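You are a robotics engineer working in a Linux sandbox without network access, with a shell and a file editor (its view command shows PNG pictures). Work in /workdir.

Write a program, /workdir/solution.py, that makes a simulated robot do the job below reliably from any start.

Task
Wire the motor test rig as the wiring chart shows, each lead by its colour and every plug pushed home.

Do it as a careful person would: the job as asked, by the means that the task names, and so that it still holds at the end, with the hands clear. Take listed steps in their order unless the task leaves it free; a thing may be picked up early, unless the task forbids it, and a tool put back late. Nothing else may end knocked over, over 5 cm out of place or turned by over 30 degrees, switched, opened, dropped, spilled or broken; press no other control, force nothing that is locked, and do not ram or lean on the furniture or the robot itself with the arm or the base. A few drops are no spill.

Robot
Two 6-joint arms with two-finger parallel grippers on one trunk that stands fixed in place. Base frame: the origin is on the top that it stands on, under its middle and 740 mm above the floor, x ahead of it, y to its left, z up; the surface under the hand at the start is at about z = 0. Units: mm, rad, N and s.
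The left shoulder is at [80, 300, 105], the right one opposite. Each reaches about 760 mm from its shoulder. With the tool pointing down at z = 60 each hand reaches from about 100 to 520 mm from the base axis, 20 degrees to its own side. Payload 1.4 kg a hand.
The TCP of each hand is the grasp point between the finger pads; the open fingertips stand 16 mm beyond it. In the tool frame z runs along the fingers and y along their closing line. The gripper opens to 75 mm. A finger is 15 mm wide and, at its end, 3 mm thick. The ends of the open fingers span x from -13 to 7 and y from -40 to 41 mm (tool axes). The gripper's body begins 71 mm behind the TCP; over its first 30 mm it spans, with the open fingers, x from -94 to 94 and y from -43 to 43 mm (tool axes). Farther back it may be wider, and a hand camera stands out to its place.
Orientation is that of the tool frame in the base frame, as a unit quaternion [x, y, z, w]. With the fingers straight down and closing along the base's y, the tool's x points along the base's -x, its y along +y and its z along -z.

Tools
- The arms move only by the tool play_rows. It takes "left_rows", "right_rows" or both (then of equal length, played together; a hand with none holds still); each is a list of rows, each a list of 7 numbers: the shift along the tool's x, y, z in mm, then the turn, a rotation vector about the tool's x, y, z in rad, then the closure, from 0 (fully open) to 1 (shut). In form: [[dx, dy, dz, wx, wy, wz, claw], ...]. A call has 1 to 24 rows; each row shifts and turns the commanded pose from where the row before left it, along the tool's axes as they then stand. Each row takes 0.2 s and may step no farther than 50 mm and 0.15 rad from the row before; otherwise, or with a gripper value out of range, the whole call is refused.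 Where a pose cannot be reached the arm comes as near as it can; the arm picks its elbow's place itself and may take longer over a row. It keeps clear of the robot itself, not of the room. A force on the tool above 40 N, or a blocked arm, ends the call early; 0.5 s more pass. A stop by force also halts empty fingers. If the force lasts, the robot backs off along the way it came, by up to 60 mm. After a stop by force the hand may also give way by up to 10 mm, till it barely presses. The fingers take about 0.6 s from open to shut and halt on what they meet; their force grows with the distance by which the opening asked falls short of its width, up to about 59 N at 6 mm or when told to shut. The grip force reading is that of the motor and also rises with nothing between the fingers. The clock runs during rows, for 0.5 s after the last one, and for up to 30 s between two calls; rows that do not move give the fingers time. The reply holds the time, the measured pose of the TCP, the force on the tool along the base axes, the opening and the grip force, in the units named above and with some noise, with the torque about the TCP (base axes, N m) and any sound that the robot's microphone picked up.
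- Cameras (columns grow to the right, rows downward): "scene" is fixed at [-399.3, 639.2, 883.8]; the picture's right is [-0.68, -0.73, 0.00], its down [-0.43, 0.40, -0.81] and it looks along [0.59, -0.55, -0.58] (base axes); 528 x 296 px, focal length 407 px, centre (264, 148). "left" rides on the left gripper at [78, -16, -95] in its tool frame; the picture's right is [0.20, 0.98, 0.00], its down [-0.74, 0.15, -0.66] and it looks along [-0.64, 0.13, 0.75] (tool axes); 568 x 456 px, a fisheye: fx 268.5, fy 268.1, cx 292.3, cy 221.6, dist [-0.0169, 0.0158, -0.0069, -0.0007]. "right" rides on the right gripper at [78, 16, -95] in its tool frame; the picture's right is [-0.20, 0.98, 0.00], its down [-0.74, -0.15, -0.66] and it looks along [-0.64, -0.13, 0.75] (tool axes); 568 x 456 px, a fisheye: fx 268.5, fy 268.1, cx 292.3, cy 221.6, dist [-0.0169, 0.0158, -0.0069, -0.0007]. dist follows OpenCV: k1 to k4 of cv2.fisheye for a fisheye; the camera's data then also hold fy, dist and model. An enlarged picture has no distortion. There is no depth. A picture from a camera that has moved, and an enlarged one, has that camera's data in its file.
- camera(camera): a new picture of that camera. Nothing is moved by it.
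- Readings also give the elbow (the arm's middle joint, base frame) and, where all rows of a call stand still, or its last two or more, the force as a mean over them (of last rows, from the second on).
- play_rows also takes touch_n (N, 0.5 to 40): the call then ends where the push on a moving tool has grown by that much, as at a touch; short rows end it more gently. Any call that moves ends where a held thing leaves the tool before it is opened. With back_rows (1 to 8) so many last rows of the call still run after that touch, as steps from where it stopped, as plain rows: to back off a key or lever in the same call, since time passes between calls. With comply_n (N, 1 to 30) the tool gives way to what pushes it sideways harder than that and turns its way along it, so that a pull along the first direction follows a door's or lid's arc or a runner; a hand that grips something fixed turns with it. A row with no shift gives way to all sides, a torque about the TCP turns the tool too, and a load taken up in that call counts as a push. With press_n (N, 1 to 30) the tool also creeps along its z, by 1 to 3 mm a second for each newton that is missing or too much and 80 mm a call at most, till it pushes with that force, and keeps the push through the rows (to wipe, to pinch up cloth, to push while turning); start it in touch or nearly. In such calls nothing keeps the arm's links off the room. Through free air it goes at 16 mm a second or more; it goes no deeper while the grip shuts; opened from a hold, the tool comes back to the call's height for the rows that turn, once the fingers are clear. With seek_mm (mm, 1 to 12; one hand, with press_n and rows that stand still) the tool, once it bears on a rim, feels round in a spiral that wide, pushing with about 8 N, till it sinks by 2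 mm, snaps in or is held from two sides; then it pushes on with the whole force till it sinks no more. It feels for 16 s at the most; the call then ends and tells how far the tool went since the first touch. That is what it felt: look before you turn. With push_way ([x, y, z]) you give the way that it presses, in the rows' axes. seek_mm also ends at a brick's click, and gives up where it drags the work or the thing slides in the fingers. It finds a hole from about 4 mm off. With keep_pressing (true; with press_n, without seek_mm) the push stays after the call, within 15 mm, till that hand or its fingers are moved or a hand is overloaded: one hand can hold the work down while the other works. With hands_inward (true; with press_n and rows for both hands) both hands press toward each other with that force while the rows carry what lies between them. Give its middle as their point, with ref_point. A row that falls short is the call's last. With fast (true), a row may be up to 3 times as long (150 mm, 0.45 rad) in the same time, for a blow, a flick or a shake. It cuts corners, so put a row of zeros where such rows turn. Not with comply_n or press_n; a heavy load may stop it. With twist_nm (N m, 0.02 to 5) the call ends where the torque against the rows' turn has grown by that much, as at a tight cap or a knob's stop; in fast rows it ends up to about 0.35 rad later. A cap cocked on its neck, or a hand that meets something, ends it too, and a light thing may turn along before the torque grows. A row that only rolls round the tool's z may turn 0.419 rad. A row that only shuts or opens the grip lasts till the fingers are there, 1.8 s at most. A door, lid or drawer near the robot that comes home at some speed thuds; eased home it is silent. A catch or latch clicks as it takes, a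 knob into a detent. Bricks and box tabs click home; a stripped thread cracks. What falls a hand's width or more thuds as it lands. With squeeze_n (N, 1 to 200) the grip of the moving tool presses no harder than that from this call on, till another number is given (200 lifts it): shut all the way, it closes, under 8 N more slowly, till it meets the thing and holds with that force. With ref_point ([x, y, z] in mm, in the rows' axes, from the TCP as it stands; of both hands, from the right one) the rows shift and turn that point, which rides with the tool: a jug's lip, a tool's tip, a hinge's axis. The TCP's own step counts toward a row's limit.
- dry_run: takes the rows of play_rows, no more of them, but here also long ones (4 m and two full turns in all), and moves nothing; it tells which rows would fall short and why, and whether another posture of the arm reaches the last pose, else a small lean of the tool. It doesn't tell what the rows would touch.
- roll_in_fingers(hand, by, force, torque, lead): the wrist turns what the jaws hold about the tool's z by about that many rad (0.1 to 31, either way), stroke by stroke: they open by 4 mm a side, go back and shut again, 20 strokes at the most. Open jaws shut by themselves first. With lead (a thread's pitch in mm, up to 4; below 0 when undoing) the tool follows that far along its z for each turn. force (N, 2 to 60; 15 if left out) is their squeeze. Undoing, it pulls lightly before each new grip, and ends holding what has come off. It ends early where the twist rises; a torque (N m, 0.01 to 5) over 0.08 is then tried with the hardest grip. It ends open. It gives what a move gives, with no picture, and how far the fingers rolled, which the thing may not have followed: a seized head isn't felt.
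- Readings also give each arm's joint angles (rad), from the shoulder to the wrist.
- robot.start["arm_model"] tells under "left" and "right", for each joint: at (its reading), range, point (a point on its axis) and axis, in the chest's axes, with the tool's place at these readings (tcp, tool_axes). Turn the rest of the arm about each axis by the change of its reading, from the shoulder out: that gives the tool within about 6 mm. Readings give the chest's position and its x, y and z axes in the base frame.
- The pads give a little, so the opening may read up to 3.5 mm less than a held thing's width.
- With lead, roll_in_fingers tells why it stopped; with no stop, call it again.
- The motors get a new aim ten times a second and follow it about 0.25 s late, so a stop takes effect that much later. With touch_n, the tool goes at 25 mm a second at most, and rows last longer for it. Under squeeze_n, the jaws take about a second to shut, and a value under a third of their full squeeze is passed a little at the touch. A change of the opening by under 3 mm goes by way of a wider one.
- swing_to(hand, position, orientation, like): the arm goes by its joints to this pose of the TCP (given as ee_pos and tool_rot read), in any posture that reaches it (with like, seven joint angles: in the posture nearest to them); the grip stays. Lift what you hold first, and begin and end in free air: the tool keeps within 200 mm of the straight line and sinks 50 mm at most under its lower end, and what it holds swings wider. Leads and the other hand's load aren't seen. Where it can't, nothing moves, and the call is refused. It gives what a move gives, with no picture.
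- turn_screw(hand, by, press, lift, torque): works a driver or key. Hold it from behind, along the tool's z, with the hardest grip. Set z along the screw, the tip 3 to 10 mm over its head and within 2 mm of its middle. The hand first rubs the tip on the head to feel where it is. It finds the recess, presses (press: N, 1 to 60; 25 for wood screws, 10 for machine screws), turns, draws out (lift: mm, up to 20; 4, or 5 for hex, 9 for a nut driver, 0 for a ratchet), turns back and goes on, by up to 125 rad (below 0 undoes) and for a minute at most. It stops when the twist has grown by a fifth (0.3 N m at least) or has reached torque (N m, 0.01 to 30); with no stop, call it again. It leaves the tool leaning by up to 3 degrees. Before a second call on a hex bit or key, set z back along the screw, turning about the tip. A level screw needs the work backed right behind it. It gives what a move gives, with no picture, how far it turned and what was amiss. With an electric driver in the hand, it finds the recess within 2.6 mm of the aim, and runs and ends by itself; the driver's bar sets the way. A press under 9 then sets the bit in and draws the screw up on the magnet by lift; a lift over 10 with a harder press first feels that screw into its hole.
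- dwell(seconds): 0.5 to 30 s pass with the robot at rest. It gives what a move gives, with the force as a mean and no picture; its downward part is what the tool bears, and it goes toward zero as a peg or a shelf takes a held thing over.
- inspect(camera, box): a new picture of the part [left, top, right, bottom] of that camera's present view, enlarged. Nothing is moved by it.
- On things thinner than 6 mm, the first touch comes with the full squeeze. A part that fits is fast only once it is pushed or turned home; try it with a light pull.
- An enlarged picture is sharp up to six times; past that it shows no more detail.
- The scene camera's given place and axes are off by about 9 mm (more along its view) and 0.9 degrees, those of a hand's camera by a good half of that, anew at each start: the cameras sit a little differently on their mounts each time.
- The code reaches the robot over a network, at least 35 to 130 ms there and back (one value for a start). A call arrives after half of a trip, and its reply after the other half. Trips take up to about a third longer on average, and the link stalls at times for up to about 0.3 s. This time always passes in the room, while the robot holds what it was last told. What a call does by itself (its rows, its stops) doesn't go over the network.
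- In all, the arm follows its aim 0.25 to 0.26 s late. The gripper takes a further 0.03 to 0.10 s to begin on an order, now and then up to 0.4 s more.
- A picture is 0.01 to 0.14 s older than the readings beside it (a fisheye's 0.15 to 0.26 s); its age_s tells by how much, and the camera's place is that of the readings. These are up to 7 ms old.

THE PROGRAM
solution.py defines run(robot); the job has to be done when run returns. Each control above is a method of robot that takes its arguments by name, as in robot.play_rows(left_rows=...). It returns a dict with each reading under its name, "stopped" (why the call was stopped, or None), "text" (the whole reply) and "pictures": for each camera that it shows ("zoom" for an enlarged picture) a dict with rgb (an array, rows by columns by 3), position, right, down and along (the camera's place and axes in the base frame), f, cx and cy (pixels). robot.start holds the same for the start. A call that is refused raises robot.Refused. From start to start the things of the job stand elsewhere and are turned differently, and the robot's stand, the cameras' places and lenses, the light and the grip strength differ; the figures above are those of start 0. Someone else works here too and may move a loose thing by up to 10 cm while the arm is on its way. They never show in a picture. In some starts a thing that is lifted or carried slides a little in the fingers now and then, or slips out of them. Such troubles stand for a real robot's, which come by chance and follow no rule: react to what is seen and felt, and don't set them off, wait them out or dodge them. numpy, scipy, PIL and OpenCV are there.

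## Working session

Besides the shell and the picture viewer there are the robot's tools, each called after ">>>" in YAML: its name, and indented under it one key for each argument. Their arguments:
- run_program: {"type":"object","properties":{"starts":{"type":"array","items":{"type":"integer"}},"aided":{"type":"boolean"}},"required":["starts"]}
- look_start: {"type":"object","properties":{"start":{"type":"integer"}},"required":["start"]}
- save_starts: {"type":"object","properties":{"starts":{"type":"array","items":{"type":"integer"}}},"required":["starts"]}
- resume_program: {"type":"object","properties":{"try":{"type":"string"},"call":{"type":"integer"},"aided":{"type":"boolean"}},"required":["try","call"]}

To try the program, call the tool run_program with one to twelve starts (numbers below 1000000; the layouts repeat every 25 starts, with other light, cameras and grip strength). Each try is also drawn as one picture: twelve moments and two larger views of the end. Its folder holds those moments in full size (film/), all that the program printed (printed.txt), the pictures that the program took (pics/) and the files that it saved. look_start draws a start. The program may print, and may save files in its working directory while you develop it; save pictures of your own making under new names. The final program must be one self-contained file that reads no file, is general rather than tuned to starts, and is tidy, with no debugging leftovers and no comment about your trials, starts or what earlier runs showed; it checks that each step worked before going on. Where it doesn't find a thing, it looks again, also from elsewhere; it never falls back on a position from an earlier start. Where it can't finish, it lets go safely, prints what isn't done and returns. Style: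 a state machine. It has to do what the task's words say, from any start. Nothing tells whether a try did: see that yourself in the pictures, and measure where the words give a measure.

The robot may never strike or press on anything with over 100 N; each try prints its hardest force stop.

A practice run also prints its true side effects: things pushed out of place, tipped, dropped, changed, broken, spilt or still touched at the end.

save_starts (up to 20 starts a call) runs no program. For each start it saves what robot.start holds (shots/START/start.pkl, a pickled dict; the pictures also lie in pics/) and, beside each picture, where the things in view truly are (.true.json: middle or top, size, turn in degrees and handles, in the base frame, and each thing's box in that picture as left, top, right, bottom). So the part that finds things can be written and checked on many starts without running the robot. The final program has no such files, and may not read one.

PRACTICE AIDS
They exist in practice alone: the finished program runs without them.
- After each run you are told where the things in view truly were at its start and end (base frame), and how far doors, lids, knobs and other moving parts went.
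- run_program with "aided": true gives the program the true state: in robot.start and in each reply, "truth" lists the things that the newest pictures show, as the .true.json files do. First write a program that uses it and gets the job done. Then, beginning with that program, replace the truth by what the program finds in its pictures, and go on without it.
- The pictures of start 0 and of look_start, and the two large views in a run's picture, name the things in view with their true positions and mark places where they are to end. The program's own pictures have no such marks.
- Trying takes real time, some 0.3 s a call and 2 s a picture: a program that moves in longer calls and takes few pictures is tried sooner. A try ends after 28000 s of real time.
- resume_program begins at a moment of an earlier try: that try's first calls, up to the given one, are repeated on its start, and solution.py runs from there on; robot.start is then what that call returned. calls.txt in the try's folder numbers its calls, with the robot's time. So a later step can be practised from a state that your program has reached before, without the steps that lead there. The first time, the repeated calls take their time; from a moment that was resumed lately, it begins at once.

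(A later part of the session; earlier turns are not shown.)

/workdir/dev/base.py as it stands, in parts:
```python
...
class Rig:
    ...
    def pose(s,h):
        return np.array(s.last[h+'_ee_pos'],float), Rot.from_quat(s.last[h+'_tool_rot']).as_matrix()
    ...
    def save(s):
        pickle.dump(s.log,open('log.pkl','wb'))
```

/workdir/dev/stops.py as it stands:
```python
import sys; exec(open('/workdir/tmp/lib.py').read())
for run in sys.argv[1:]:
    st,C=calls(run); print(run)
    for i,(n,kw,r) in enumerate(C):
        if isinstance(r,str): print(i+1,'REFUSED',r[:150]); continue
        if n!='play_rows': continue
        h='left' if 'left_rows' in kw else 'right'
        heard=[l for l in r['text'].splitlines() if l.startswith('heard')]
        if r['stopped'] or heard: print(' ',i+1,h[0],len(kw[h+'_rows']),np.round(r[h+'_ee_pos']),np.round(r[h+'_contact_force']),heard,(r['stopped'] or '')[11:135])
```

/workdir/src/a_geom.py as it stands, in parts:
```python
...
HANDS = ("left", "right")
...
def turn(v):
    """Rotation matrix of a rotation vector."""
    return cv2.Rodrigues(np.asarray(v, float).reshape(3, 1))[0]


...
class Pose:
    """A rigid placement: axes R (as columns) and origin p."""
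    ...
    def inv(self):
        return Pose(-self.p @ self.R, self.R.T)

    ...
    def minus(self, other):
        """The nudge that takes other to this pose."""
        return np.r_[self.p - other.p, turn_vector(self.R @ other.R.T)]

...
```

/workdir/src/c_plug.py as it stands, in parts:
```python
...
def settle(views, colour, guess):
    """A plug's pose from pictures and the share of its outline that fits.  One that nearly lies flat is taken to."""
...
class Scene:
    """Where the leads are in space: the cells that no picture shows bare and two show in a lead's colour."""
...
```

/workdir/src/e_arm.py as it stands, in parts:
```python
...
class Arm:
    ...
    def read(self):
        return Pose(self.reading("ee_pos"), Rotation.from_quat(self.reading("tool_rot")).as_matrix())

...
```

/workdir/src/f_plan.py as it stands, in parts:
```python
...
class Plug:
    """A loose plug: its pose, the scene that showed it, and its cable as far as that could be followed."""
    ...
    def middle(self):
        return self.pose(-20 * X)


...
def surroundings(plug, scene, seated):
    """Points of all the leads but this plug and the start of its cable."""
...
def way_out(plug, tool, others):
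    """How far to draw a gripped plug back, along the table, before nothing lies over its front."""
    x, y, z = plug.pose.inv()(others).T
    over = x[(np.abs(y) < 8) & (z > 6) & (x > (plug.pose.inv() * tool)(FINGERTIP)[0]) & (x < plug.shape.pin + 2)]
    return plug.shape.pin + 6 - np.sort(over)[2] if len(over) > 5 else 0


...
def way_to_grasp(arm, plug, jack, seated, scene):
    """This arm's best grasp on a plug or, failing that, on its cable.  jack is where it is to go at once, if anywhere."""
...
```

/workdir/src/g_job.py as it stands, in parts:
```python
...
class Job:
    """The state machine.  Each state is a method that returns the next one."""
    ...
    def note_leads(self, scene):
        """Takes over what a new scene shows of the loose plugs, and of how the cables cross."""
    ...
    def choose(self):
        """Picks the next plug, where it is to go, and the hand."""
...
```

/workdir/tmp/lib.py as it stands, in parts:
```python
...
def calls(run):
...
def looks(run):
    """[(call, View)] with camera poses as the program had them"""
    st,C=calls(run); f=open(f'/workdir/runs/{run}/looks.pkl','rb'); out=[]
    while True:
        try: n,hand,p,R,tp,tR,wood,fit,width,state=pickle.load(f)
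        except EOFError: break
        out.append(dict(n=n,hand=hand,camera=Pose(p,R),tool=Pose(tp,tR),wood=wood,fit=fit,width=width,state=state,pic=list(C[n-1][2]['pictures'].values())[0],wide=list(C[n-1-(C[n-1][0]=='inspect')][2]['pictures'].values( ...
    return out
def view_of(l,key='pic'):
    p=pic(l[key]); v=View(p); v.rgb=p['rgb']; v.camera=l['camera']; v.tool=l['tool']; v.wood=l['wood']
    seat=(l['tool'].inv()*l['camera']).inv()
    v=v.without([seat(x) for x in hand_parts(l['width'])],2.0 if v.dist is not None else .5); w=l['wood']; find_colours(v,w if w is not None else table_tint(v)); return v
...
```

View /workdir/tmp/a.png

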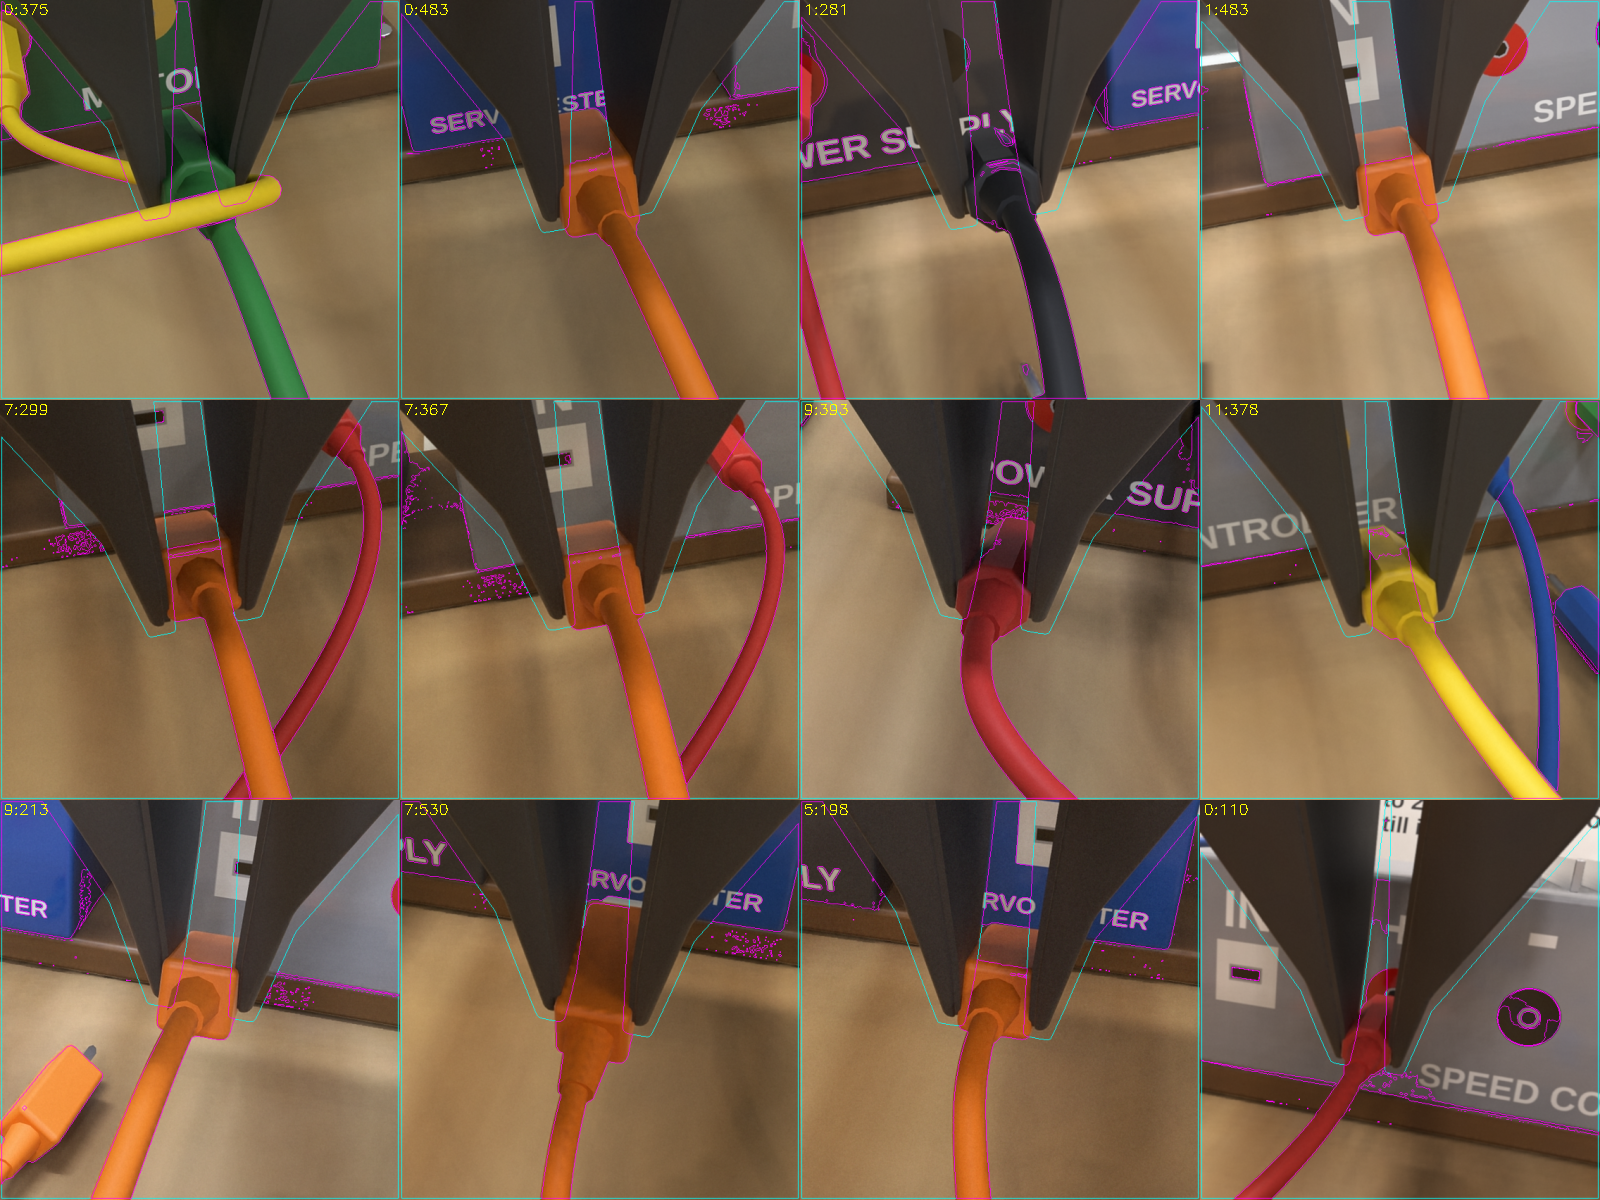

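```bash
cd /workdir && python3 dev/stops.py 014_start0 014_start1 014_start2 014_start11 014_start3 014_start5 014_start7 014_start8 014_start9 014_start10| grep -v "snap'\] $" | cut -c1-170; awk '$1>=420 && $1<=460' runs/014_start0/notes.txt | grep -v " seen " | cut -c1-170
```

```text
014_start0
  267 l 18 [355. 314.  48.] [ 3.  2. -1.] [] row 18 (left hand): the force on the tool passed its limit at 46 N (the readings are from after the stop); the commanded pos
  458 r 17 [ 422. -203.   65.] [ 0. -1. -7.] ['heard: snap'] row 15 (right hand): the force on the tool passed its limit at 47 N (the readings are from after the stop); t
014_start1
  218 r 7 [ 384. -262.   18.] [-5. -2. 11.] [] row 4 (right hand): the force on the tool passed its limit at 48 N (the readings are from after the stop); the commanded po
  219 r 8 [ 368. -356.   89.] [ 3. -0.  1.] [] row 6 (right hand): the held thing left the tool; the commanded pose is now the measured one
  331 r 11 [329. -18.  46.] [-3. -2.  4.] [] row 10 (right hand): the force on the tool passed its limit at 64 N (the readings are from after the stop); the commanded po
014_start2
  342 r 8 [ 380. -272.   18.] [-6. -3.  9.] [] row 3 (right hand): the force on the tool passed its limit at 40 N (the readings are from after the stop); the commanded po
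014_start11
  284 l 4 [405. 236.  26.] [-2. -3.  7.] [] row 4 (left hand): the force on the tool passed its limit at 44 N (the readings are from after the stop); the commanded pose
  286 l 3 [401. 241.  23.] [-7. -1.  8.] [] row 3 (left hand): the force on the tool passed its limit at 43 N (the readings are from after the stop); the commanded pose
014_start3
014_start5
014_start7
014_start8
014_start9
014_start10
420 715s r over -478.07892662314714 [160, 181, 111] 
420 715s r STATE choose blue motor 3 
420 715s r options [('c C', 'gre', array([ -95., -477.]), 1.2), ('m 2', 'gre', array([ -92., -596.]), 2.4), ('tUT', 'ora', array([-119., -221.]), 8.7), ('cIN', 'ora', arr
420 715s r   way green controller C right 8.2 True True 9.4 
420 715s r   way green motor 2 right 13.2 False False 13.1 
420 715s r   way orange tester OUT left 1.1 True True 10.8 
420 715s r   way orange tester OUT right 1.1 True True 9.8 
420 715s r STATE approach green controller C 
425 730s r hover [ -94.87 -476.8     5.55] 22 0 0.87 0.85 160 149 [0.16 0.1  0.02] 
425 730s r way 8.7 True True [-19.8   0.   -4.7] 
425 730s r STATE grasp green controller C 
425 730s r past [  4.8  -12.08  -0.  ] out 38.32165375476745 
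430 736s r low [4.6  0.07 0.13] 0.77 24 145 err [ 1.7   4.43 -3.79] 
434 742s r shut err [-1.66  0.58 -0.77] 10.0 
434 742s r STATE lift green controller C 
435 744s r STATE carry green controller C 
436 747s r STATE check_grip green controller C 
438 747s r in hand [ 0.73 -0.74  1.99 -0.02 -3.18 -0.62] 0.64 9 10.0 
438 747s r in hand [-0.21 -0.18  3.39  0.03 -5.18 -0.13] 0.86 12 10.0 
438 747s r STATE line_up green controller C 
441 750s r miss [ 6.53 -4.73  2.02] [-1.58 -0.9  -0.25] 
444 751s r miss [ 0.64 -1.15  1.64] [-0.14 -0.24  0.08] 
447 753s r miss [-0.56 -0.96  0.  ] [-0.04  0.1   0.04] 
448 754s r miss [-0.11  0.72  0.86] [-0.05 -0.02  0.04] 
449 755s r miss [-0.93  0.44 -0.37] [-0.04  0.09  0.04] 
449 755s r STATE push green controller C 
450 757s r push 2 short 11.4 [11.42 -0.46 -0.03 -0.04  0.09  0.04] [-2.5, -1.0, -0.3] False 
451 758s r push 4 short 9.0 [ 9.08  0.03 -0.23  0.35  0.19 -0.1 ] [-4.6, -1.4, -3.9] False 
452 760s r push 7 short 7.6 [ 7.59  0.64  0.32  0.55 -0.28 -0.05] [-1.6, -1.0, -10.6] False 
453 762s r push 10 short 5.8 [ 5.88  1.02  0.49  0.67  0.19 -0.49] [-2.6, 2.2, -1.6] False 
454 764s r push 13 short 0 [-0.3   0.91  0.05  0.34  0.9  -0.1 ] [-3.4, 1.7, -4.7] False 
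455 766s r push 16 short 0 [-4.2   0.85 -0.09  0.38  1.12  0.26] [-19.3, -0.7, -10.9] False 
456 768s r push 19 short 0 [-4.71  0.81 -0.37  0.38  1.25  0.27] [-13.2, 0.9, -4.9] False 
457 769s r pushed [-5.81  0.95 -0.74  0.39  1.47  0.27] [-23.9, -1.8, -10.0] False 
458 773s r STATE let_go green controller C STOP stopped in row 15 (right hand): the force on the tool passed its limit at 47 N (the readin
459 774s r STATE look_again green controller C 
459 774s r STATE overview green controller C 
```

View /workdir/runs/014_start1/film.png

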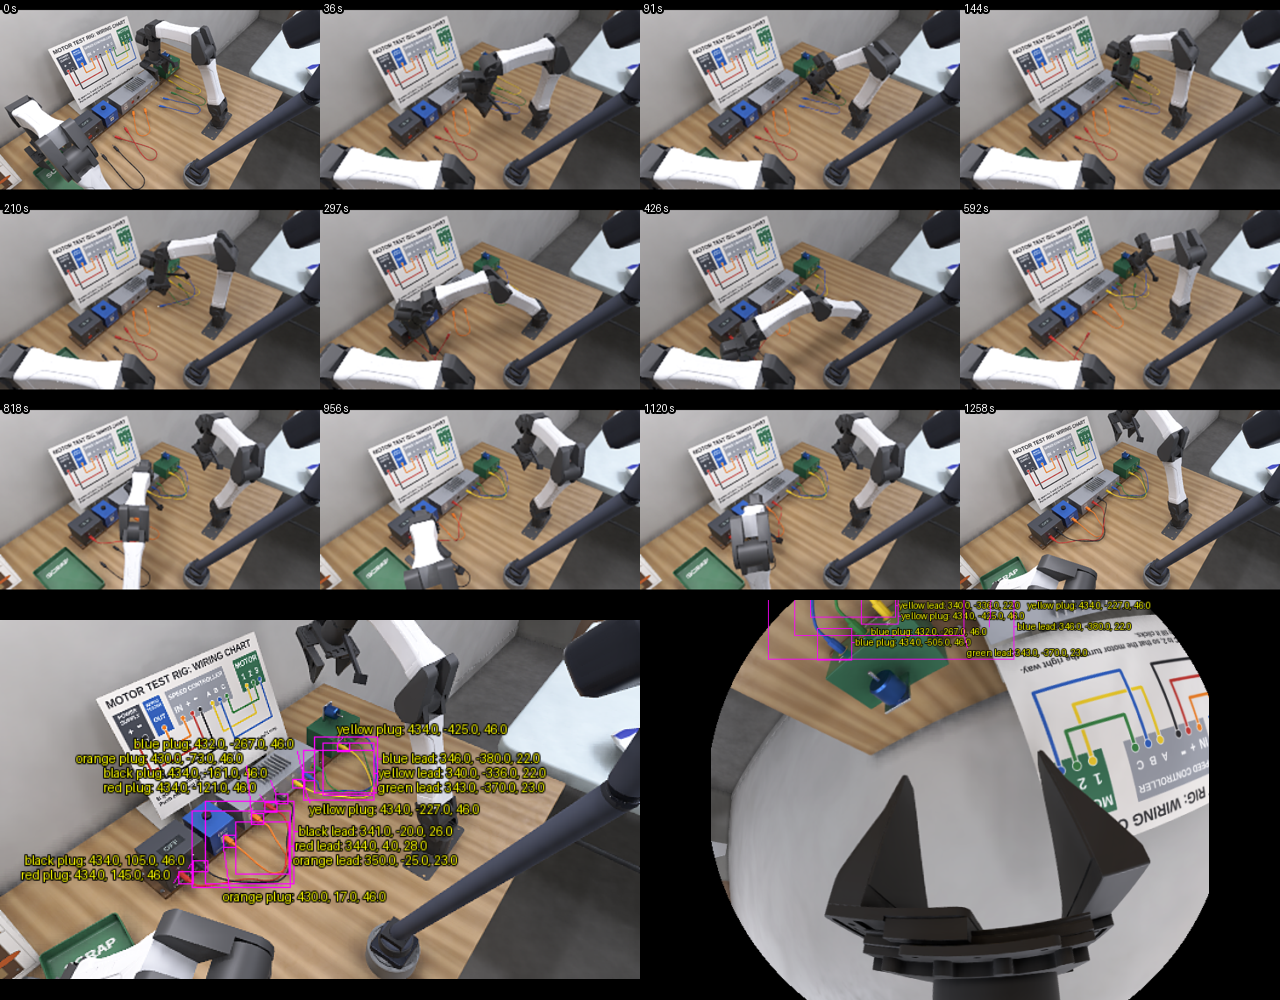

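```bash
cd /workdir && cat > tmp/lag.py <<'E'
exec(open('/workdir/tmp/lib.py').read())
run=sys.argv[1]; lo,hi=map(int,sys.argv[2:4]); st,C=calls(run)
P=lambda r,h:Pose(r[h+'_ee_pos'],Rotation.from_quat(r[h+'_tool_rot']).as_matrix())
cmd={h:P(st,h) for h in HANDS}
for i,(n,kw,r) in enumerate(C):
    if n!='play_rows' or isinstance(r,str): continue
    h='left' if 'left_rows' in kw else 'right'
    for row in kw[h+'_rows']: cmd[h]=cmd[h]*Pose(row[:3],turn(row[3:6]))
    lag=P(r,h).minus(cmd[h])
    if lo<=i+1<=hi:
        extra=[l[:150] for l in r['text'].splitlines() if not l.startswith(('t:','left_','right_','chest'))]
        print(i+1,h[0],len(kw[h+'_rows']),'cmd',np.round(cmd[h].p),'lag',np.round(lag*(1,1,1,57,57,57)),np.round(r[h+'_joint angles'],1)[[0,1,3,4,5,6]],extra)
    if r['stopped']: cmd[h]=P(r,h)
E
python3 tmp/lag.py 014_start1 198 221; python3 tmp/lag.py 014_start1 750 793;  python3 tmp/lag.py 014_start2 325 345
```

```text
198 r 3 cmd [354. 187. 100.] lag [ 54. -46. -10.   1.   1.   0.] [0.9 0.8 1.  0.8 1.9 0.9] ["right joints allow a turn about the tool's z of: [1.047, -3.142]"]
199 r 6 cmd [361. 193. 143.] lag [ 49. -50. -43.  10. -19.  -3.] [0.9 1.1 0.3 1.3 1.8 0.9] ["right hand out of reach, approached as far as the arm can: row 2 (row 2: the arm can't take that pose from this posture; short by 8.0 mm and 0.087 rad", "right joints allow a turn about the tool's z of: [1.047, 0.0]"]
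200 r 5 cmd [377. 201. 170.] lag [ 33. -59. -70.  19. -40.  -6.] [0.9 1.1 0.3 1.3 1.8 0.9] ["right hand out of reach, approached as far as the arm can: row 1 (row 1: the arm can't take that pose from this posture; short by 8.0 mm and 0.087 rad", "right joints allow a turn about the tool's z of: [1.047, 0.0]"]
203 r 4 cmd [358. 193. 150.] lag [ 49. -50. -79.  19. -39.  -6.] [1.  0.6 1.5 0.3 2.  0.9] ["right joints allow a turn about the tool's z of: [1.047, -2.967]"]
204 r 3 cmd [378. 204. 177.] lag [ 27. -62. -72.  19. -40.  -6.] [0.9 1.  0.5 1.2 1.8 0.9] ["right joints allow a turn about the tool's z of: [1.047, 0.0]"]
205 r 5 cmd [344. 224. 279.] lag [  52.  -84. -168.   27.  -51.   -9.] [0.9 1.  0.4 1.3 1.8 1. ] ["right hand out of reach, approached as far as the arm can: row 1 (row 1: the arm can't take that pose from this posture; short by 17.0 mm and 0.035 ra", "right joints allow a turn about the tool's z of: [1.047, 0.0]"]
206 r 4 cmd [331. 255. 371.] lag [  63. -116. -257.   36.  -62.  -12.] [0.9 1.  0.3 1.3 1.8 1. ] ["right hand out of reach, approached as far as the arm can: row 1 (row 1: the arm can't take that pose from this posture; short by 30.0 mm and 0.07 rad", "right joints allow a turn about the tool's z of: [1.047, 0.0]"]
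207 r 17 cmd [ 478. -215.  634.] lag [-183. -191. -596.   36.  -61.  -12.] [-0.6 -0.2  2.3  0.6  1.3 -0. ] ["right joints allow a turn about the tool's z of: [2.269, -2.094]"]
208 l 8 cmd [320. 220. 140.] lag [-1. -0. -1. -0. -0. -0.] [ 0.3 -0.2  1.9  1.   1.6  0. ] ["left joints allow a turn about the tool's z of: [2.269, -2.094]"]
209 l 6 cmd [337.  72. 144.] lag [-0. -1.  1. -0. -0. -0.] [0.7 0.3 1.4 1.2 1.7 0.7] ["left joints allow a turn about the tool's z of: [2.793, -1.396]"]
211 l 6 cmd [215. 164. 154.] lag [-0.  0. -1. -0.  0.  0.] [ 0.7 -0.4  2.   1.2  1.7  0.7] ["left joints allow a turn about the tool's z of: [3.142, -1.396]"]
213 l 7 cmd [210. -32. 154.] lag [ 1. -0. -0. -0.  0. -0.] [1.1 0.3 1.4 1.3 1.8 1.2] ["left joints allow a turn about the tool's z of: [3.316, -0.873]"]
215 l 4 cmd [309. -28. 164.] lag [ 2.  0. -1. -0. -0. -0.] [0.9 0.4 1.1 1.3 1.8 0.9] ["left joints allow a turn about the tool's z of: [3.142, -1.047]"]
216 l 14 cmd [230. 410. 190.] lag [ 0.  0.  0.  0.  0. -0.] [-0.6 -0.3  1.8  1.4  1.5 -0.1] ["left joints allow a turn about the tool's z of: [2.094, -2.443]"]
217 r 8 cmd [436. -76. 474.] lag [ -50. -175. -446.   24.  -61.  -12.] [0.2 0.  2.3 0.3 1.6 0. ] ["right joints allow a turn about the tool's z of: [2.094, -2.094]"]
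218 r 7 cmd [ 460. -124.  412.] lag [ -76. -137. -394.   25.  -49.  -12.] [0.2 0.  2.3 0.4 1.7 0. ] ["right joints allow a turn about the tool's z of: [2.094, -2.094]", 'stops so far: 1, the hardest at 48 N', 'stopped in row 4 (right hand): the force on the tool passed its limit at 48 N (the readings are from after the stop); the commanded pose is now the me']
219 r 8 cmd [ 341. -434.  140.] lag [ 27.  78. -51.   3.  -8.   5.] [-0.2  0.   1.9  0.9  1.4 -0.2] ["right joints allow a turn about the tool's z of: [2.443, -1.745]", 'stops so far: 1, the hardest at 48 N', 'stopped in row 6 (right hand): the held thing left the tool; the commanded pose is now the measured one']
221 r 6 cmd [ 221. -338.  148.] lag [ 0. -1. -1. -0. -1. -0.] [-0.3 -0.5  2.1  1.3  1.5 -0.2] ["right joints allow a turn about the tool's z of: [2.618, -1.92]", 'stops so far: 1, the hardest at 48 N']
752 l 4 cmd [ 487. -123.   77.] lag [ -85.  -52.   -4.  -37. -128.   32.] [1.1 0.6 1.5 0.2 2.2 0.9] ["left joints allow a turn about the tool's z of: [2.967, -1.047]", 'stops so far: 2, the hardest at 64 N']
753 l 4 cmd [ 511. -145.   53.] lag [-111.  -31.   68.  -38. -129.   34.] [1.  1.  0.4 1.2 1.9 1. ] ["left joints allow a turn about the tool's z of: [0.0, -1.047]", 'stops so far: 2, the hardest at 64 N']
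754 l 5 cmd [ 596. -206.   84.] lag [-204.   34.   31.  -44. -140.   41.] [1.  1.1 0.3 1.3 1.9 1. ] ["left hand out of reach, approached as far as the arm can: row 1 (row 1: the arm can't take that pose from this posture; short by 20.0 mm and 0.052 rad", "left joints allow a turn about the tool's z of: [0.0, 0.0]", 'stops so far: 2, the hardest at 64 N']
755 l 4 cmd [ 670. -275.   92.] lag [-280.  103.   31.  -52. -152.   52.] [1.  1.1 0.3 1.3 1.9 1. ] ["left hand out of reach, approached as far as the arm can: row 1 (row 1: the arm can't take that pose from this posture; short by 31.0 mm and 0.087 rad", "left joints allow a turn about the tool's z of: [0.0, 0.0]", 'stops so far: 2, the hardest at 64 N']
756 l 18 cmd [1096.   98.  -80.] lag [-794.  231.  127.   64.  144.  -82.] [-0.6 -0.2  2.4  0.6  0.9  0.1] ["left joints allow a turn about the tool's z of: [2.094, -2.269]", 'stops so far: 2, the hardest at 64 N']
757 r 8 cmd [ 299. -196.  157.] lag [ 20. -22. -15.   3.   1.  -2.] [ 0.3 -0.2  1.9  1.   1.6  0. ] ["right joints allow a turn about the tool's z of: [2.094, -2.269]", 'stops so far: 2, the hardest at 64 N']
758 r 4 cmd [ 297. -149.  142.] lag [ 21. -23. -12.   3.   0.  -1.] [0.4 0.  1.8 1.2 1.6 0.4] ["right joints allow a turn about the tool's z of: [1.571, -2.618]", 'stops so far: 2, the hardest at 64 N']
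760 r 6 cmd [173. -56. 145.] lag [ 23. -20.  -7.   3.   1.  -1.] [ 1.  -0.1  1.8  1.2  1.7  1. ] ["right joints allow a turn about the tool's z of: [1.047, -3.316]", 'stops so far: 2, the hardest at 64 N']
762 r 7 cmd [ 181. -246.  155.] lag [ 20. -20. -17.   3.   0.  -2.] [ 0.2 -0.6  2.2  1.3  1.6  0.2] ["right joints allow a turn about the tool's z of: [2.094, -2.618]", 'stops so far: 2, the hardest at 64 N']
764 r 5 cmd [ 293. -242.  178.] lag [ 18. -24. -18.   3.   0.  -2.] [ 0.1 -0.2  1.8  1.2  1.6  0.1] ["right joints allow a turn about the tool's z of: [1.92, -2.269]", 'stops so far: 2, the hardest at 64 N']
765 r 6 cmd [ 213. -386.  216.] lag [ 16. -25. -26.   3.   0.  -2.] [-0.6 -0.3  1.8  1.4  1.5 -0.1] ["right joints allow a turn about the tool's z of: [2.443, -2.094]", 'stops so far: 2, the hardest at 64 N']
766 r 8 cmd [ 248. -174.  215.] lag [ 21. -24. -15.   3.   1.  -2.] [ 0.6 -0.4  1.9  1.1  1.9  0.5] ["right joints allow a turn about the tool's z of: [1.571, -2.793]", 'stops so far: 2, the hardest at 64 N']
768 r 13 cmd [-154. -185.  178.] lag [306. -13.  13.   3. -14.  -1.] [ 1.1 -0.6  2.   1.5  2.   1.1] ['right hand out of reach, approached as far as the arm can: row 4 (row 4: joint 4 at its end (1 is at the shoulder); short by 16.0 mm and 0.017 rad)', "right joints allow a turn about the tool's z of: [0.175, -0.873]", 'stops so far: 2, the hardest at 64 N']
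769 r 10 cmd [-435. -190.  224.] lag [586.  -8. -35.   3. -29.  -1.] [ 1.1 -0.6  2.   1.5  2.   1.1] ['right hand out of reach, approached as far as the arm can: row 1 (row 1: joint 4 at its end (1 is at the shoulder); short by 31.0 mm and 0.035 rad)', "right joints allow a turn about the tool's z of: [0.175, -0.873]", 'stops so far: 2, the hardest at 64 N']
770 r 14 cmd [ -73. -396.  169.] lag [510.  21. 119.   3. -29.   4.] [-0.2  0.4  0.7  1.5  1.6  0.2] ['right hand out of reach, approached as far as the arm can: row 11 (row 11: joint 4 at its end (1 is at the shoulder); short by 6.0 mm and 0.0 rad)', "right joints allow a turn about the tool's z of: [1.92, -2.269]", 'stops so far: 2, the hardest at 64 N']
771 r 12 cmd [-29. -27. 115.] lag [497. -17. 160.   4. -28.   1.] [0.7 0.7 0.3 1.5 2.  0.5] ['right hand out of reach, approached as far as the arm can: row 10 (row 10: joint 4 at its end (1 is at the shoulder); short by 9.0 mm and 0.017 rad)', "right joints allow a turn about the tool's z of: [0.0, 0.0]", 'stops so far: 2, the hardest at 64 N']
773 r 14 cmd [-438.  -32.  218.] lag [529. -22. -36.   4. -29.   1.] [ 1.6 -0.1  1.7  1.5  2.1  1.6] ['right hand out of reach, approached as far as the arm can: row 13 (row 13: joint 4 at its end (1 is at the shoulder); short by 33.0 mm and 0.017 rad)', "right joints allow a turn about the tool's z of: [0.0, -1.745]", 'stops so far: 2, the hardest at 64 N']
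774 r 8 cmd [-640.  -13.  312.] lag [ 721.  -40. -133.    5.  -43.    3.] [ 1.6 -0.1  1.7  1.5  2.1  1.6] ['right hand out of reach, approached as far as the arm can: row 1 (row 1: joint 4 at its end (1 is at the shoulder); short by 22.0 mm and 0.017 rad)', "right joints allow a turn about the tool's z of: [0.0, -1.745]", 'stops so far: 2, the hardest at 64 N']
775 r 16 cmd [-312. -392.  182.] lag [741. -14.  98.   4. -43.   3.] [-0.3  0.4  0.7  1.5  1.5  0.1] ['right hand out of reach, approached as far as the arm can: row 15 (row 15: joint 4 at its end (1 is at the shoulder); short by 12.0 mm and 0.017 rad)', "right joints allow a turn about the tool's z of: [1.92, -2.269]", 'stops so far: 2, the hardest at 64 N']
776 r 8 cmd [-252. -207.   91.] lag [771.  -3. 173.   5. -43.   3.] [ 0.2  0.5  0.8  1.2  1.6 -0. ] ["right joints allow a turn about the tool's z of: [2.094, -2.094]", 'stops so far: 2, the hardest at 64 N']
778 r 14 cmd [-641. -181.  322.] lag [ 784.  -34. -138.    5.  -44.    5.] [ 1.1 -0.7  2.   1.5  2.   1. ] ['right hand out of reach, approached as far as the arm can: row 12 (row 12: joint 4 at its end (1 is at the shoulder); short by 33.0 mm and 0.017 rad)', "right joints allow a turn about the tool's z of: [0.349, -0.524]", 'stops so far: 2, the hardest at 64 N']
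779 r 9 cmd [-850. -146.  499.] lag [ 993.  -69. -317.    7.  -59.    9.] [ 1.1 -0.7  2.1  1.5  2.   1. ] ['right hand out of reach, approached as far as the arm can: row 1 (row 1: joint 4 at its end (1 is at the shoulder); short by 35.0 mm and 0.035 rad)', "right joints allow a turn about the tool's z of: [0.349, -0.524]", 'stops so far: 2, the hardest at 64 N']
780 r 13 cmd [-583. -384.  289.] lag [1033.   15.   -4.    8.  -60.   13.] [-0.2  0.4  0.7  1.5  1.5  0.1] ['right hand out of reach, approached as far as the arm can: row 11 (row 11: joint 4 at its end (1 is at the shoulder); short by 22.0 mm and 0.017 rad)', "right joints allow a turn about the tool's z of: [1.92, -2.269]", 'stops so far: 2, the hardest at 64 N']
781 r 10 cmd [-539. -120.  198.] lag [1022.   31.   81.    8.  -59.   12.] [0.5 0.4 0.8 1.2 1.9 0.3] ["right joints allow a turn about the tool's z of: [1.745, -2.443]", 'stops so far: 2, the hardest at 64 N']
783 r 14 cmd [-844.  -24.  485.] lag [ 915.  -68. -324.    8.  -59.   12.] [ 1.7 -0.2  1.9  1.5  2.1  1.6] ["right joints allow a turn about the tool's z of: [0.349, -1.222]", 'stops so far: 2, the hardest at 64 N']
784 r 7 cmd [-938.   31.  656.] lag [ 992. -122. -496.   10.  -73.   19.] [ 1.8 -0.2  1.9  1.5  2.1  1.7] ['right hand out of reach, approached as far as the arm can: row 1 (row 1: joint 4 at its end (1 is at the shoulder); short by 17.0 mm and 0.017 rad)', "right joints allow a turn about the tool's z of: [0.175, -0.873]", 'stops so far: 2, the hardest at 64 N']
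785 r 15 cmd [-779. -371.  433.] lag [1212.   -3. -158.   10.  -73.   19.] [-0.2  0.3  0.9  1.5  1.5  0.1] ["right joints allow a turn about the tool's z of: [1.92, -2.269]", 'stops so far: 2, the hardest at 64 N']
786 r 8 cmd [-726. -177.  360.] lag [1172.   16.  -67.   10.  -73.   19.] [0.4 0.1 1.3 1.  1.8 0.2] ["right joints allow a turn about the tool's z of: [1.92, -2.269]", 'stops so far: 2, the hardest at 64 N']
788 r 13 cmd [-947.  -39.  672.] lag [1072. -122. -491.   10.  -76.   20.] [ 1.4 -0.5  2.   1.5  2.1  1.3] ['right hand out of reach, approached as far as the arm can: row 11 (row 11: joint 4 at its end (1 is at the shoulder); short by 35.0 mm and 0.035 rad)', "right joints allow a turn about the tool's z of: [0.175, -1.92]", 'stops so far: 2, the hardest at 64 N']
789 r 9 cmd [-1010.    52.   905.] lag [1134. -213. -725.   13.  -93.   27.] [ 1.5 -0.5  2.   1.5  2.1  1.3] ['right hand out of reach, approached as far as the arm can: row 1 (row 1: joint 4 at its end (1 is at the shoulder); short by 31.0 mm and 0.035 rad)', "right joints allow a turn about the tool's z of: [0.175, -1.92]", 'stops so far: 2, the hardest at 64 N']
790 r 14 cmd [-954. -309.  657.] lag [1403.  -41. -361.   14.  -93.   30.] [-0.2  0.4  0.7  1.5  1.5  0.1] ['right hand out of reach, approached as far as the arm can: row 12 (row 12: joint 4 at its end (1 is at the shoulder); short by 16.0 mm and 0.017 rad)', "right joints allow a turn about the tool's z of: [1.92, -2.269]", 'stops so far: 2, the hardest at 64 N']
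791 r 12 cmd [-1038.  -128.   967.] lag [1190. -220. -786.   12.  -94.   26.] [-0.9 -0.8  2.1  1.5  1.1 -0.9] ['right hand out of reach, approached as far as the arm can: row 10 (row 10: joint 4 at its end (1 is at the shoulder); short by 16.0 mm and 0.017 rad)', "right joints allow a turn about the tool's z of: [0.175, -0.873]", 'stops so far: 2, the hardest at 64 N']
792 r 10 cmd [-1017.   -15.  1228.] lag [ 1168.  -331. -1048.    13.  -111.    33.] [-0.9 -0.8  2.1  1.5  1.1 -0.9] ['right hand out of reach, approached as far as the arm can: row 1 (row 1: joint 4 at its end (1 is at the shoulder); short by 31.0 mm and 0.035 rad)', "right joints allow a turn about the tool's z of: [0.175, -0.873]", 'stops so far: 2, the hardest at 64 N']
793 r 12 cmd [-1047.  -216.   921.] lag [1496. -151. -625.   16. -111.   36.] [-0.2  0.4  0.7  1.5  1.5  0.1] ['right hand out of reach, approached as far as the arm can: row 10 (row 10: joint 4 at its end (1 is at the shoulder); short by 16.0 mm and 0.017 rad)', "right joints allow a turn about the tool's z of: [1.92, -2.269]", 'stops so far: 2, the hardest at 64 N']
325 l 15 cmd [477.  12.  13.] lag [-52.  10.  44.  -1.  -4. -10.] [0.7 0.5 1.5 0.7 1.9 0.6] ["left joints allow a turn about the tool's z of: [2.793, -1.396]"]
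326 l 3 cmd [477.  12.  13.] lag [-53.  10.  45.  -1.  -4. -10.] [0.7 0.5 1.5 0.7 1.9 0.6] ["left joints allow a turn about the tool's z of: [2.793, -1.396]"]
327 l 3 cmd [456.  10.  38.] lag [-48.  13.  43.  -1.  -5.  -9.] [0.8 0.4 1.5 0.7 2.  0.6] ["left joints allow a turn about the tool's z of: [2.793, -1.396]"]
328 l 5 cmd [471.  11.  81.] lag [-55.  11.  39.  -0. -10.  -9.] [0.6 0.8 0.6 1.5 1.7 0.6] ['left hand out of reach, approached as far as the arm can: row 4 (row 4: joint 4 at its end (1 is at the shoulder); short by 8.0 mm and 0.087 rad)', "left joints allow a turn about the tool's z of: [0.0, -1.396]"]
329 l 2 cmd [475.  11.  87.] lag [-59.  12.  32.  -0. -15. -10.] [0.6 0.8 0.6 1.5 1.7 0.6] ['left hand out of reach, approached as far as the arm can: row 1 (row 1: joint 4 at its end (1 is at the shoulder); short by 8.0 mm and 0.087 rad)', "left joints allow a turn about the tool's z of: [0.0, -1.396]"]
332 l 4 cmd [390.  64. 115.] lag [-53.  25.   9.  -1. -14. -10.] [0.6 0.3 1.5 1.2 1.7 0.6] ["left joints allow a turn about the tool's z of: [2.793, -1.396]"]
333 l 2 cmd [397.  64. 129.] lag [-57.  25.  11.  -0. -15.  -9.] [0.6 0.3 1.4 1.3 1.7 0.6] ["left joints allow a turn about the tool's z of: [2.793, -1.396]"]
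335 l 6 cmd [269. 135. 171.] lag [-48.  46. -21.  -1. -14. -10.] [ 0.6 -0.3  2.   1.3  1.7  0.6] ["left joints allow a turn about the tool's z of: [2.967, -1.396]"]
337 l 7 cmd [303. -49. 165.] lag [-80.  43. -15.  -1. -14. -10.] [1.1 0.3 1.4 1.4 1.8 1. ] ["left joints allow a turn about the tool's z of: [3.316, -0.873]"]
339 l 4 cmd [395. -33. 151.] lag [-79.  28.   9.  -1. -15. -10.] [0.9 0.5 1.  1.4 1.8 0.8] ["left joints allow a turn about the tool's z of: [2.967, -1.222]"]
340 l 14 cmd [251. 363. 216.] lag [-23.  48. -22.   0. -14.  -9.] [-0.6 -0.3  1.8  1.4  1.5 -0.1] ["left joints allow a turn about the tool's z of: [2.094, -2.443]"]
341 r 8 cmd [419. -54. 492.] lag [ -36. -204. -472.   22.  -59.  -10.] [ 0.2  0.   2.3  0.4  1.7 -0. ] ["right joints allow a turn about the tool's z of: [2.094, -2.094]"]
342 r 8 cmd [ 442. -112.  434.] lag [ -62. -160. -416.   23.  -50.   -7.] [ 0.2  0.   2.3  0.4  1.7 -0. ] ["right joints allow a turn about the tool's z of: [2.094, -2.094]", 'stops so far: 1, the hardest at 40 N', 'stopped in row 3 (right hand): the force on the tool passed its limit at 40 N (the readings are from after the stop); the commanded pose is now the me']
343 r 7 cmd [ 339. -139.  140.] lag [ 1.  3.  4.  3. -1.  2.] [0.5 0.2 1.6 1.2 1.6 0.4] ["right joints allow a turn about the tool's z of: [1.571, -2.618]", 'stops so far: 1, the hardest at 40 N']
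345 r 6 cmd [217. -44. 149.] lag [-2.  1.  8.  3. -1.  1.] [1.  0.  1.7 1.2 1.7 1. ] ["right joints allow a turn about the tool's z of: [1.047, -3.142]", 'stops so far: 1, the hardest at 40 N']
```

```bash
cd /workdir && cat > tmp/p.py <<'E'
exec(open('/workdir/tmp/lib.py').read())
exec(open('/workdir/src/f_plan.py').read()); exec(open('/workdir/src/g_job.py').read())
import cProfile,pstats,resource,re
def note(job,*a): pass
class Rb: pass
run=sys.argv[1]; n=int(sys.argv[2])
st,C=calls(run); rb=Rb(); rb.start=st; J=Job(rb); L=looks(run)
for arm in J.arms: arm.model.state=[l for l in L if l['hand']==arm.hand and l['n']<n+40][-1]['state']; arm.steer=lambda *a,**k:True
N=[l.split() for l in open(f'runs/{run}/notes.txt')]
o=[w for w in N if w[3]=='over' and int(w[0])<=n][-1]; yc=float(o[4])
J.seated={' '.join(w[6:8]) for w in N if w[3:5]==['STATE','release'] and int(w[0])<n}
pr=cProfile.Profile(); J.arm=J.arms[0]
vs=[view_of(l) for l in [l for l in L if l['n']<=int(o[0])][-3:]]
pr.enable()
sc=Scene(vs,(-345,yc-300,2),(3,yc+300,95)); J.scenes.append(sc); J.note_leads(sc)
print(resource.getrusage(0).ru_maxrss//1000,'MB')
print(J.choose().__name__,J.plug.colour,J.jack,J.plug.pose.p)
h=[w for w in N if w[3]=='hover' and int(w[0])>=n][0]; pr.disable()
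v2=[view_of(l) for l in [l for l in L if l['n']<=int(h[0])][-2:]]
pr.enable()
plug=J.plug; pose,share=settle(vs+v2,plug.colour,plug.pose)
near = Scene(vs+v2, np.r_[plug.middle[:2] - 85, 2], np.r_[np.minimum(plug.middle[:2] + 85, (3, 200)), 95])
close=Plug(plug.colour,pose,near); way=way_to_grasp(J.arm,close,J.jack,J.seated,near); pr.disable()
print(way.cost,way_out(close,way.tool,surroundings(close,near,J.seated)))
for c,cl in near.clouds.items():
    q=pose.inv()(cl); m=(abs(q[:,1])<8)&(q[:,2]>6)&(q[:,0]>-20)&(q[:,0]<16); print(c,len(cl),m.sum(),q[m].round()[::max(1,m.sum()//6)].tolist())
pstats.Stats(pr).sort_stats('cumtime').print_stats(16)
print(resource.getrusage(0).ru_maxrss//1000,'MB')
E
python3 tmp/p.py 014_start5 97 | cut -c1-200
```

```text
467 MB
approach red controller + [-109.94 -193.7     5.58]
0.9500000000000001 37.32228987299595
red 1333 77 [[-19.0, -5.0, 6.0], [-17.0, -2.0, 11.0], [-14.0, -3.0, 11.0], [-12.0, -2.0, 6.0], [-8.0, -4.0, 9.0], [-7.0, -1.0, 6.0], [-5.0, 3.0, 6.0]]
orange 1350 0 []
yellow 0 0 []
green 0 0 []
blue 2 0 []
black 5 0 []
         5335114 function calls (5332903 primitive calls) in 9.729 seconds

   Ordered by: cumulative time
   List reduced from 358 to 16 due to restriction <16>

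   ncalls  tottime  percall  cumtime  percall filename:lineno(function)
        5    0.003    0.001    5.003    1.001 <string>:114(way_to_grasp)
        1    0.000    0.000    4.978    4.978 <string>:246(choose)
    17139    0.014    0.000    4.625    0.000 {built-in method builtins.all}
       56    0.000    0.000    4.569    0.082 <string>:52(reaches)
      120    0.000    0.000    4.569    0.038 <string>:53(<genexpr>)
       64    0.002    0.000    4.568    0.071 <string>:691(reading_for)
       52    0.000    0.000    4.523    0.087 <string>:121(in_reach)
      256    0.239    0.001    4.464    0.017 <string>:125(inverse)
        1    0.000    0.000    3.824    3.824 <string>:108(note_leads)
        6    0.268    0.045    3.787    0.631 <string>:609(plugs)
    12122    0.653    0.000    2.688    0.000 <string>:114(forward)
       15    0.713    0.048    2.339    0.156 <string>:531(likeness)
     2297    0.048    0.000    2.022    0.001 <string>:181(index)
     3927    0.820    0.000    1.610    0.000 <string>:168(pixel)
       11    0.000    0.000    1.304    0.119 <string>:568(settle)
       20    0.012    0.001    1.303    0.065 <string>:503(fit_plug)


467 MB
```

```bash
cd /workdir && awk '$1>=388 && $1<=414' runs/014_start0/notes.txt | grep -v " seen " | cut -c1-200; python3 tmp/lag.py 014_start0 400 414 | cut -c1-120; awk '$1>=420 && $1<=445' runs/014_start2/notes.txt | grep -v "options\|way" | cut -c1-200;  python3 dev/sheet.py 014_start0 390 392 394 396 399 404 414 416 -c 4 -w 400 -t 0.2; cp tmp/a.png tmp/b.png; python3 dev/sheet.py 014_start2 423 425 427 429 431 432 414 420 -c 4 -w 400 -t 0.2; python3 -c "
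from PIL import Image
a=Image.open('/workdir/tmp/a.png');b=Image.open('/workdir/tmp/b.png');W=Image.new('RGB',(1600,a.height+b.height));W.paste(b,(0,0));W.paste(a,(0,b.height));W.save('/workdir/tmp/a.png')"
```

```text
388 622s r over -480.0101346408873 [191, 182, 114] 
388 622s r STATE choose green motor 2 
388 622s r options [('m 3', 'blu', array([ -25., -423.]), 1.3), ('m 2', 'gre', array([ -92., -598.]), 2.4), ('c C', 'gre', array([ -95., -476.]), 7.9), ('tUT', 'ora', array([-119., -221.]), 8.7), ('cI
388 622s r   way blue motor 3 left 21.1 False False 14.5 
388 622s r   way blue motor 3 right 12.4 False False 11.8 
388 622s r   way green motor 2 right 13.4 False False 13.1 
388 622s r   way blue None left 16.1 False False 20.2 
388 622s r   way blue None right 7.4 False False 15.3 
388 622s r   way orange tester OUT left 1.1 True True 10.8 
388 622s r   way orange tester OUT right 1.1 True True 9.8 
388 622s r STATE overview orange tester OUT 
394 649s r over -329.5444581810933 [185, 103, 180] 
394 649s r STATE choose orange tester OUT 
394 649s r options [('m 3', 'blu', array([ -25., -423.]), 0.7), ('m 2', 'gre', array([ -92., -598.]), 3.0), ('c C', 'gre', array([ -95., -476.]), 7.8), ('tUT', 'ora', array([-119., -221.]), 8.2), ('cI
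394 649s r   way blue motor 3 left 21.1 False False 14.0 
394 649s r   way blue motor 3 right 12.4 False False 11.2 
394 649s r   way green motor 2 right 13.4 False False 13.7 
394 649s r   way blue None left 16.1 False False 20.0 
394 649s r   way blue None right 7.4 False False 15.2 
394 649s r   way orange tester OUT left 5.1 True True 14.3 
394 649s r   way orange tester OUT right 5.1 True True 13.3 
394 649s r   way orange controller IN left 4.6 True True 15.4 
394 649s r   way orange controller IN right 4.6 True True 14.4 
394 649s r STATE approach blue motor 3 
399 673s r hover [ -25.14 -423.67    5.57] 15 0 1.0 0.95 156 191 [ 0.14 -0.24  0.06] 
399 673s r way 15.9 False False [-70.49   0.99  -3.11] 
399 673s r STATE grasp blue motor 3 
399 673s r past [  2.99 -12.65  -0.  ] out 89.26723885393466 
404 681s r low [-0.12  0.17  0.01] 1.0 24 155 err [-1.58 -0.54 -2.75] 
407 693s r shut err [ 0.27 -0.27  0.23] 1.2 
407 693s r STATE lift blue motor 3 
408 696s r STATE set_down blue motor 3 
408 696s r spot 0.8 [ -55.   -660.      7.66] 0 
410 703s r STATE put_back blue motor 3 
410 703s r STATE let_go blue motor 3 
411 705s r STATE look_again blue motor 3 
411 705s r STATE overview blue motor 3 
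400 r 10 cmd [ 348. -195.   34.] lag [-1.  0. -1. -0. -0.  0.] [ 0.4 -0.2  2.4  0.3  1.6  0.2] ["right joints allow a tu
401 r 3 cmd [ 347. -194.   36.] lag [-0.  0. -2. -0. -1.  0.] [ 0.4 -0.2  2.4  0.3  1.6  0.2] ["right joints allow a tur
402 r 4 cmd [ 347. -194.   24.] lag [ 1.  1. -0.  0. -1.  0.] [ 0.4 -0.1  2.4  0.2  1.6  0.2] ["right joints allow a tur
405 r 2 cmd [ 345. -195.   21.] lag [-1.  1. -1. -0. -1.  0.] [ 0.4 -0.1  2.5  0.2  1.6  0.2] ["right joints allow a tur
406 r 2 cmd [ 347. -195.   22.] lag [-1.  0. -1. -0. -0.  0.] [ 0.4 -0.1  2.4  0.2  1.6  0.2] ["right joints allow a tur
407 r 3 cmd [ 347. -195.   22.] lag [-1.  1. -1. -0. -1.  0.] [ 0.4 -0.1  2.4  0.2  1.6  0.2] ["right joints allow a tur
408 r 15 cmd [ 262. -217.   88.] lag [ 9.  4.  3.  1. -3.  0.] [ 0.4 -0.6  2.5  0.7  1.7  0.2] ["right joints allow a tu
409 r 24 cmd [ 314. -416.   34.] lag [ 9. 34.  8. 10. -4.  3.] [-0.5 -0.2  2.5  0.4  1.1 -0.3] ["right joints allow a tu
410 r 4 cmd [ 303. -449.   32.] lag [22. 58.  7. 17. -7.  6.] [-0.5 -0.3  2.5  0.3  1.1 -0.3] ["right joints allow a tur
411 r 3 cmd [ 303. -449.   32.] lag [23. 49.  6. 14. -7.  5.] [-0.5 -0.3  2.5  0.3  1.2 -0.4] ["right joints allow a tur
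412 r 6 cmd [ 319. -424.   96.] lag [ 2. 11. -1.  3. -1.  1.] [-0.5 -0.3  2.3  0.6  1.3 -0.3] ["right joints allow a tur
413 r 2 cmd [ 324. -411.  102.] lag [-0.  0. -0.  0. -1. -0.] [-0.5 -0.3  2.3  0.6  1.2 -0.4] ["right joints allow a tur
414 r 6 cmd [ 341. -240.  131.] lag [-0.  1. -1.  0. -0.  0.] [0.2 0.1 1.7 1.2 1.7 0.3] ["right joints allow a turn abou
420 753s l STATE look_again black controller - 
420 753s l STATE overview black controller - 
427 761s l over -60.0 [66, 56, 93] 
427 761s l seen black [(0.5, array([-173.,  -30.,    5.]), -158, 0)] 
427 761s l STATE choose black controller - 
427 761s l STATE approach black controller - 
432 790s l hover [-174.77  -30.52    5.5 ] -158 0 0.59 0.28 3 4 [ 2.13 -0.52  0.  ] 
432 790s l STATE look_again black controller - 
432 790s l STATE overview black controller - 
439 801s l over -60.0 [65, 56, 89] 
439 801s l seen black [(0.47, array([-173.,  -30.,    6.]), -157, 0), (0.27, array([-116.,  -16.,   10.]), -11, 3)] 
439 801s l STATE choose black controller - 
439 801s l STATE approach black controller - 
444 831s l hover [-173.23  -30.44    5.55] -158 -1 0.58 0.27 2 6 [ 0.25 -0.08  0.02] 
444 831s l STATE look_again black controller - 
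444 831s l STATE overview black controller - 
```

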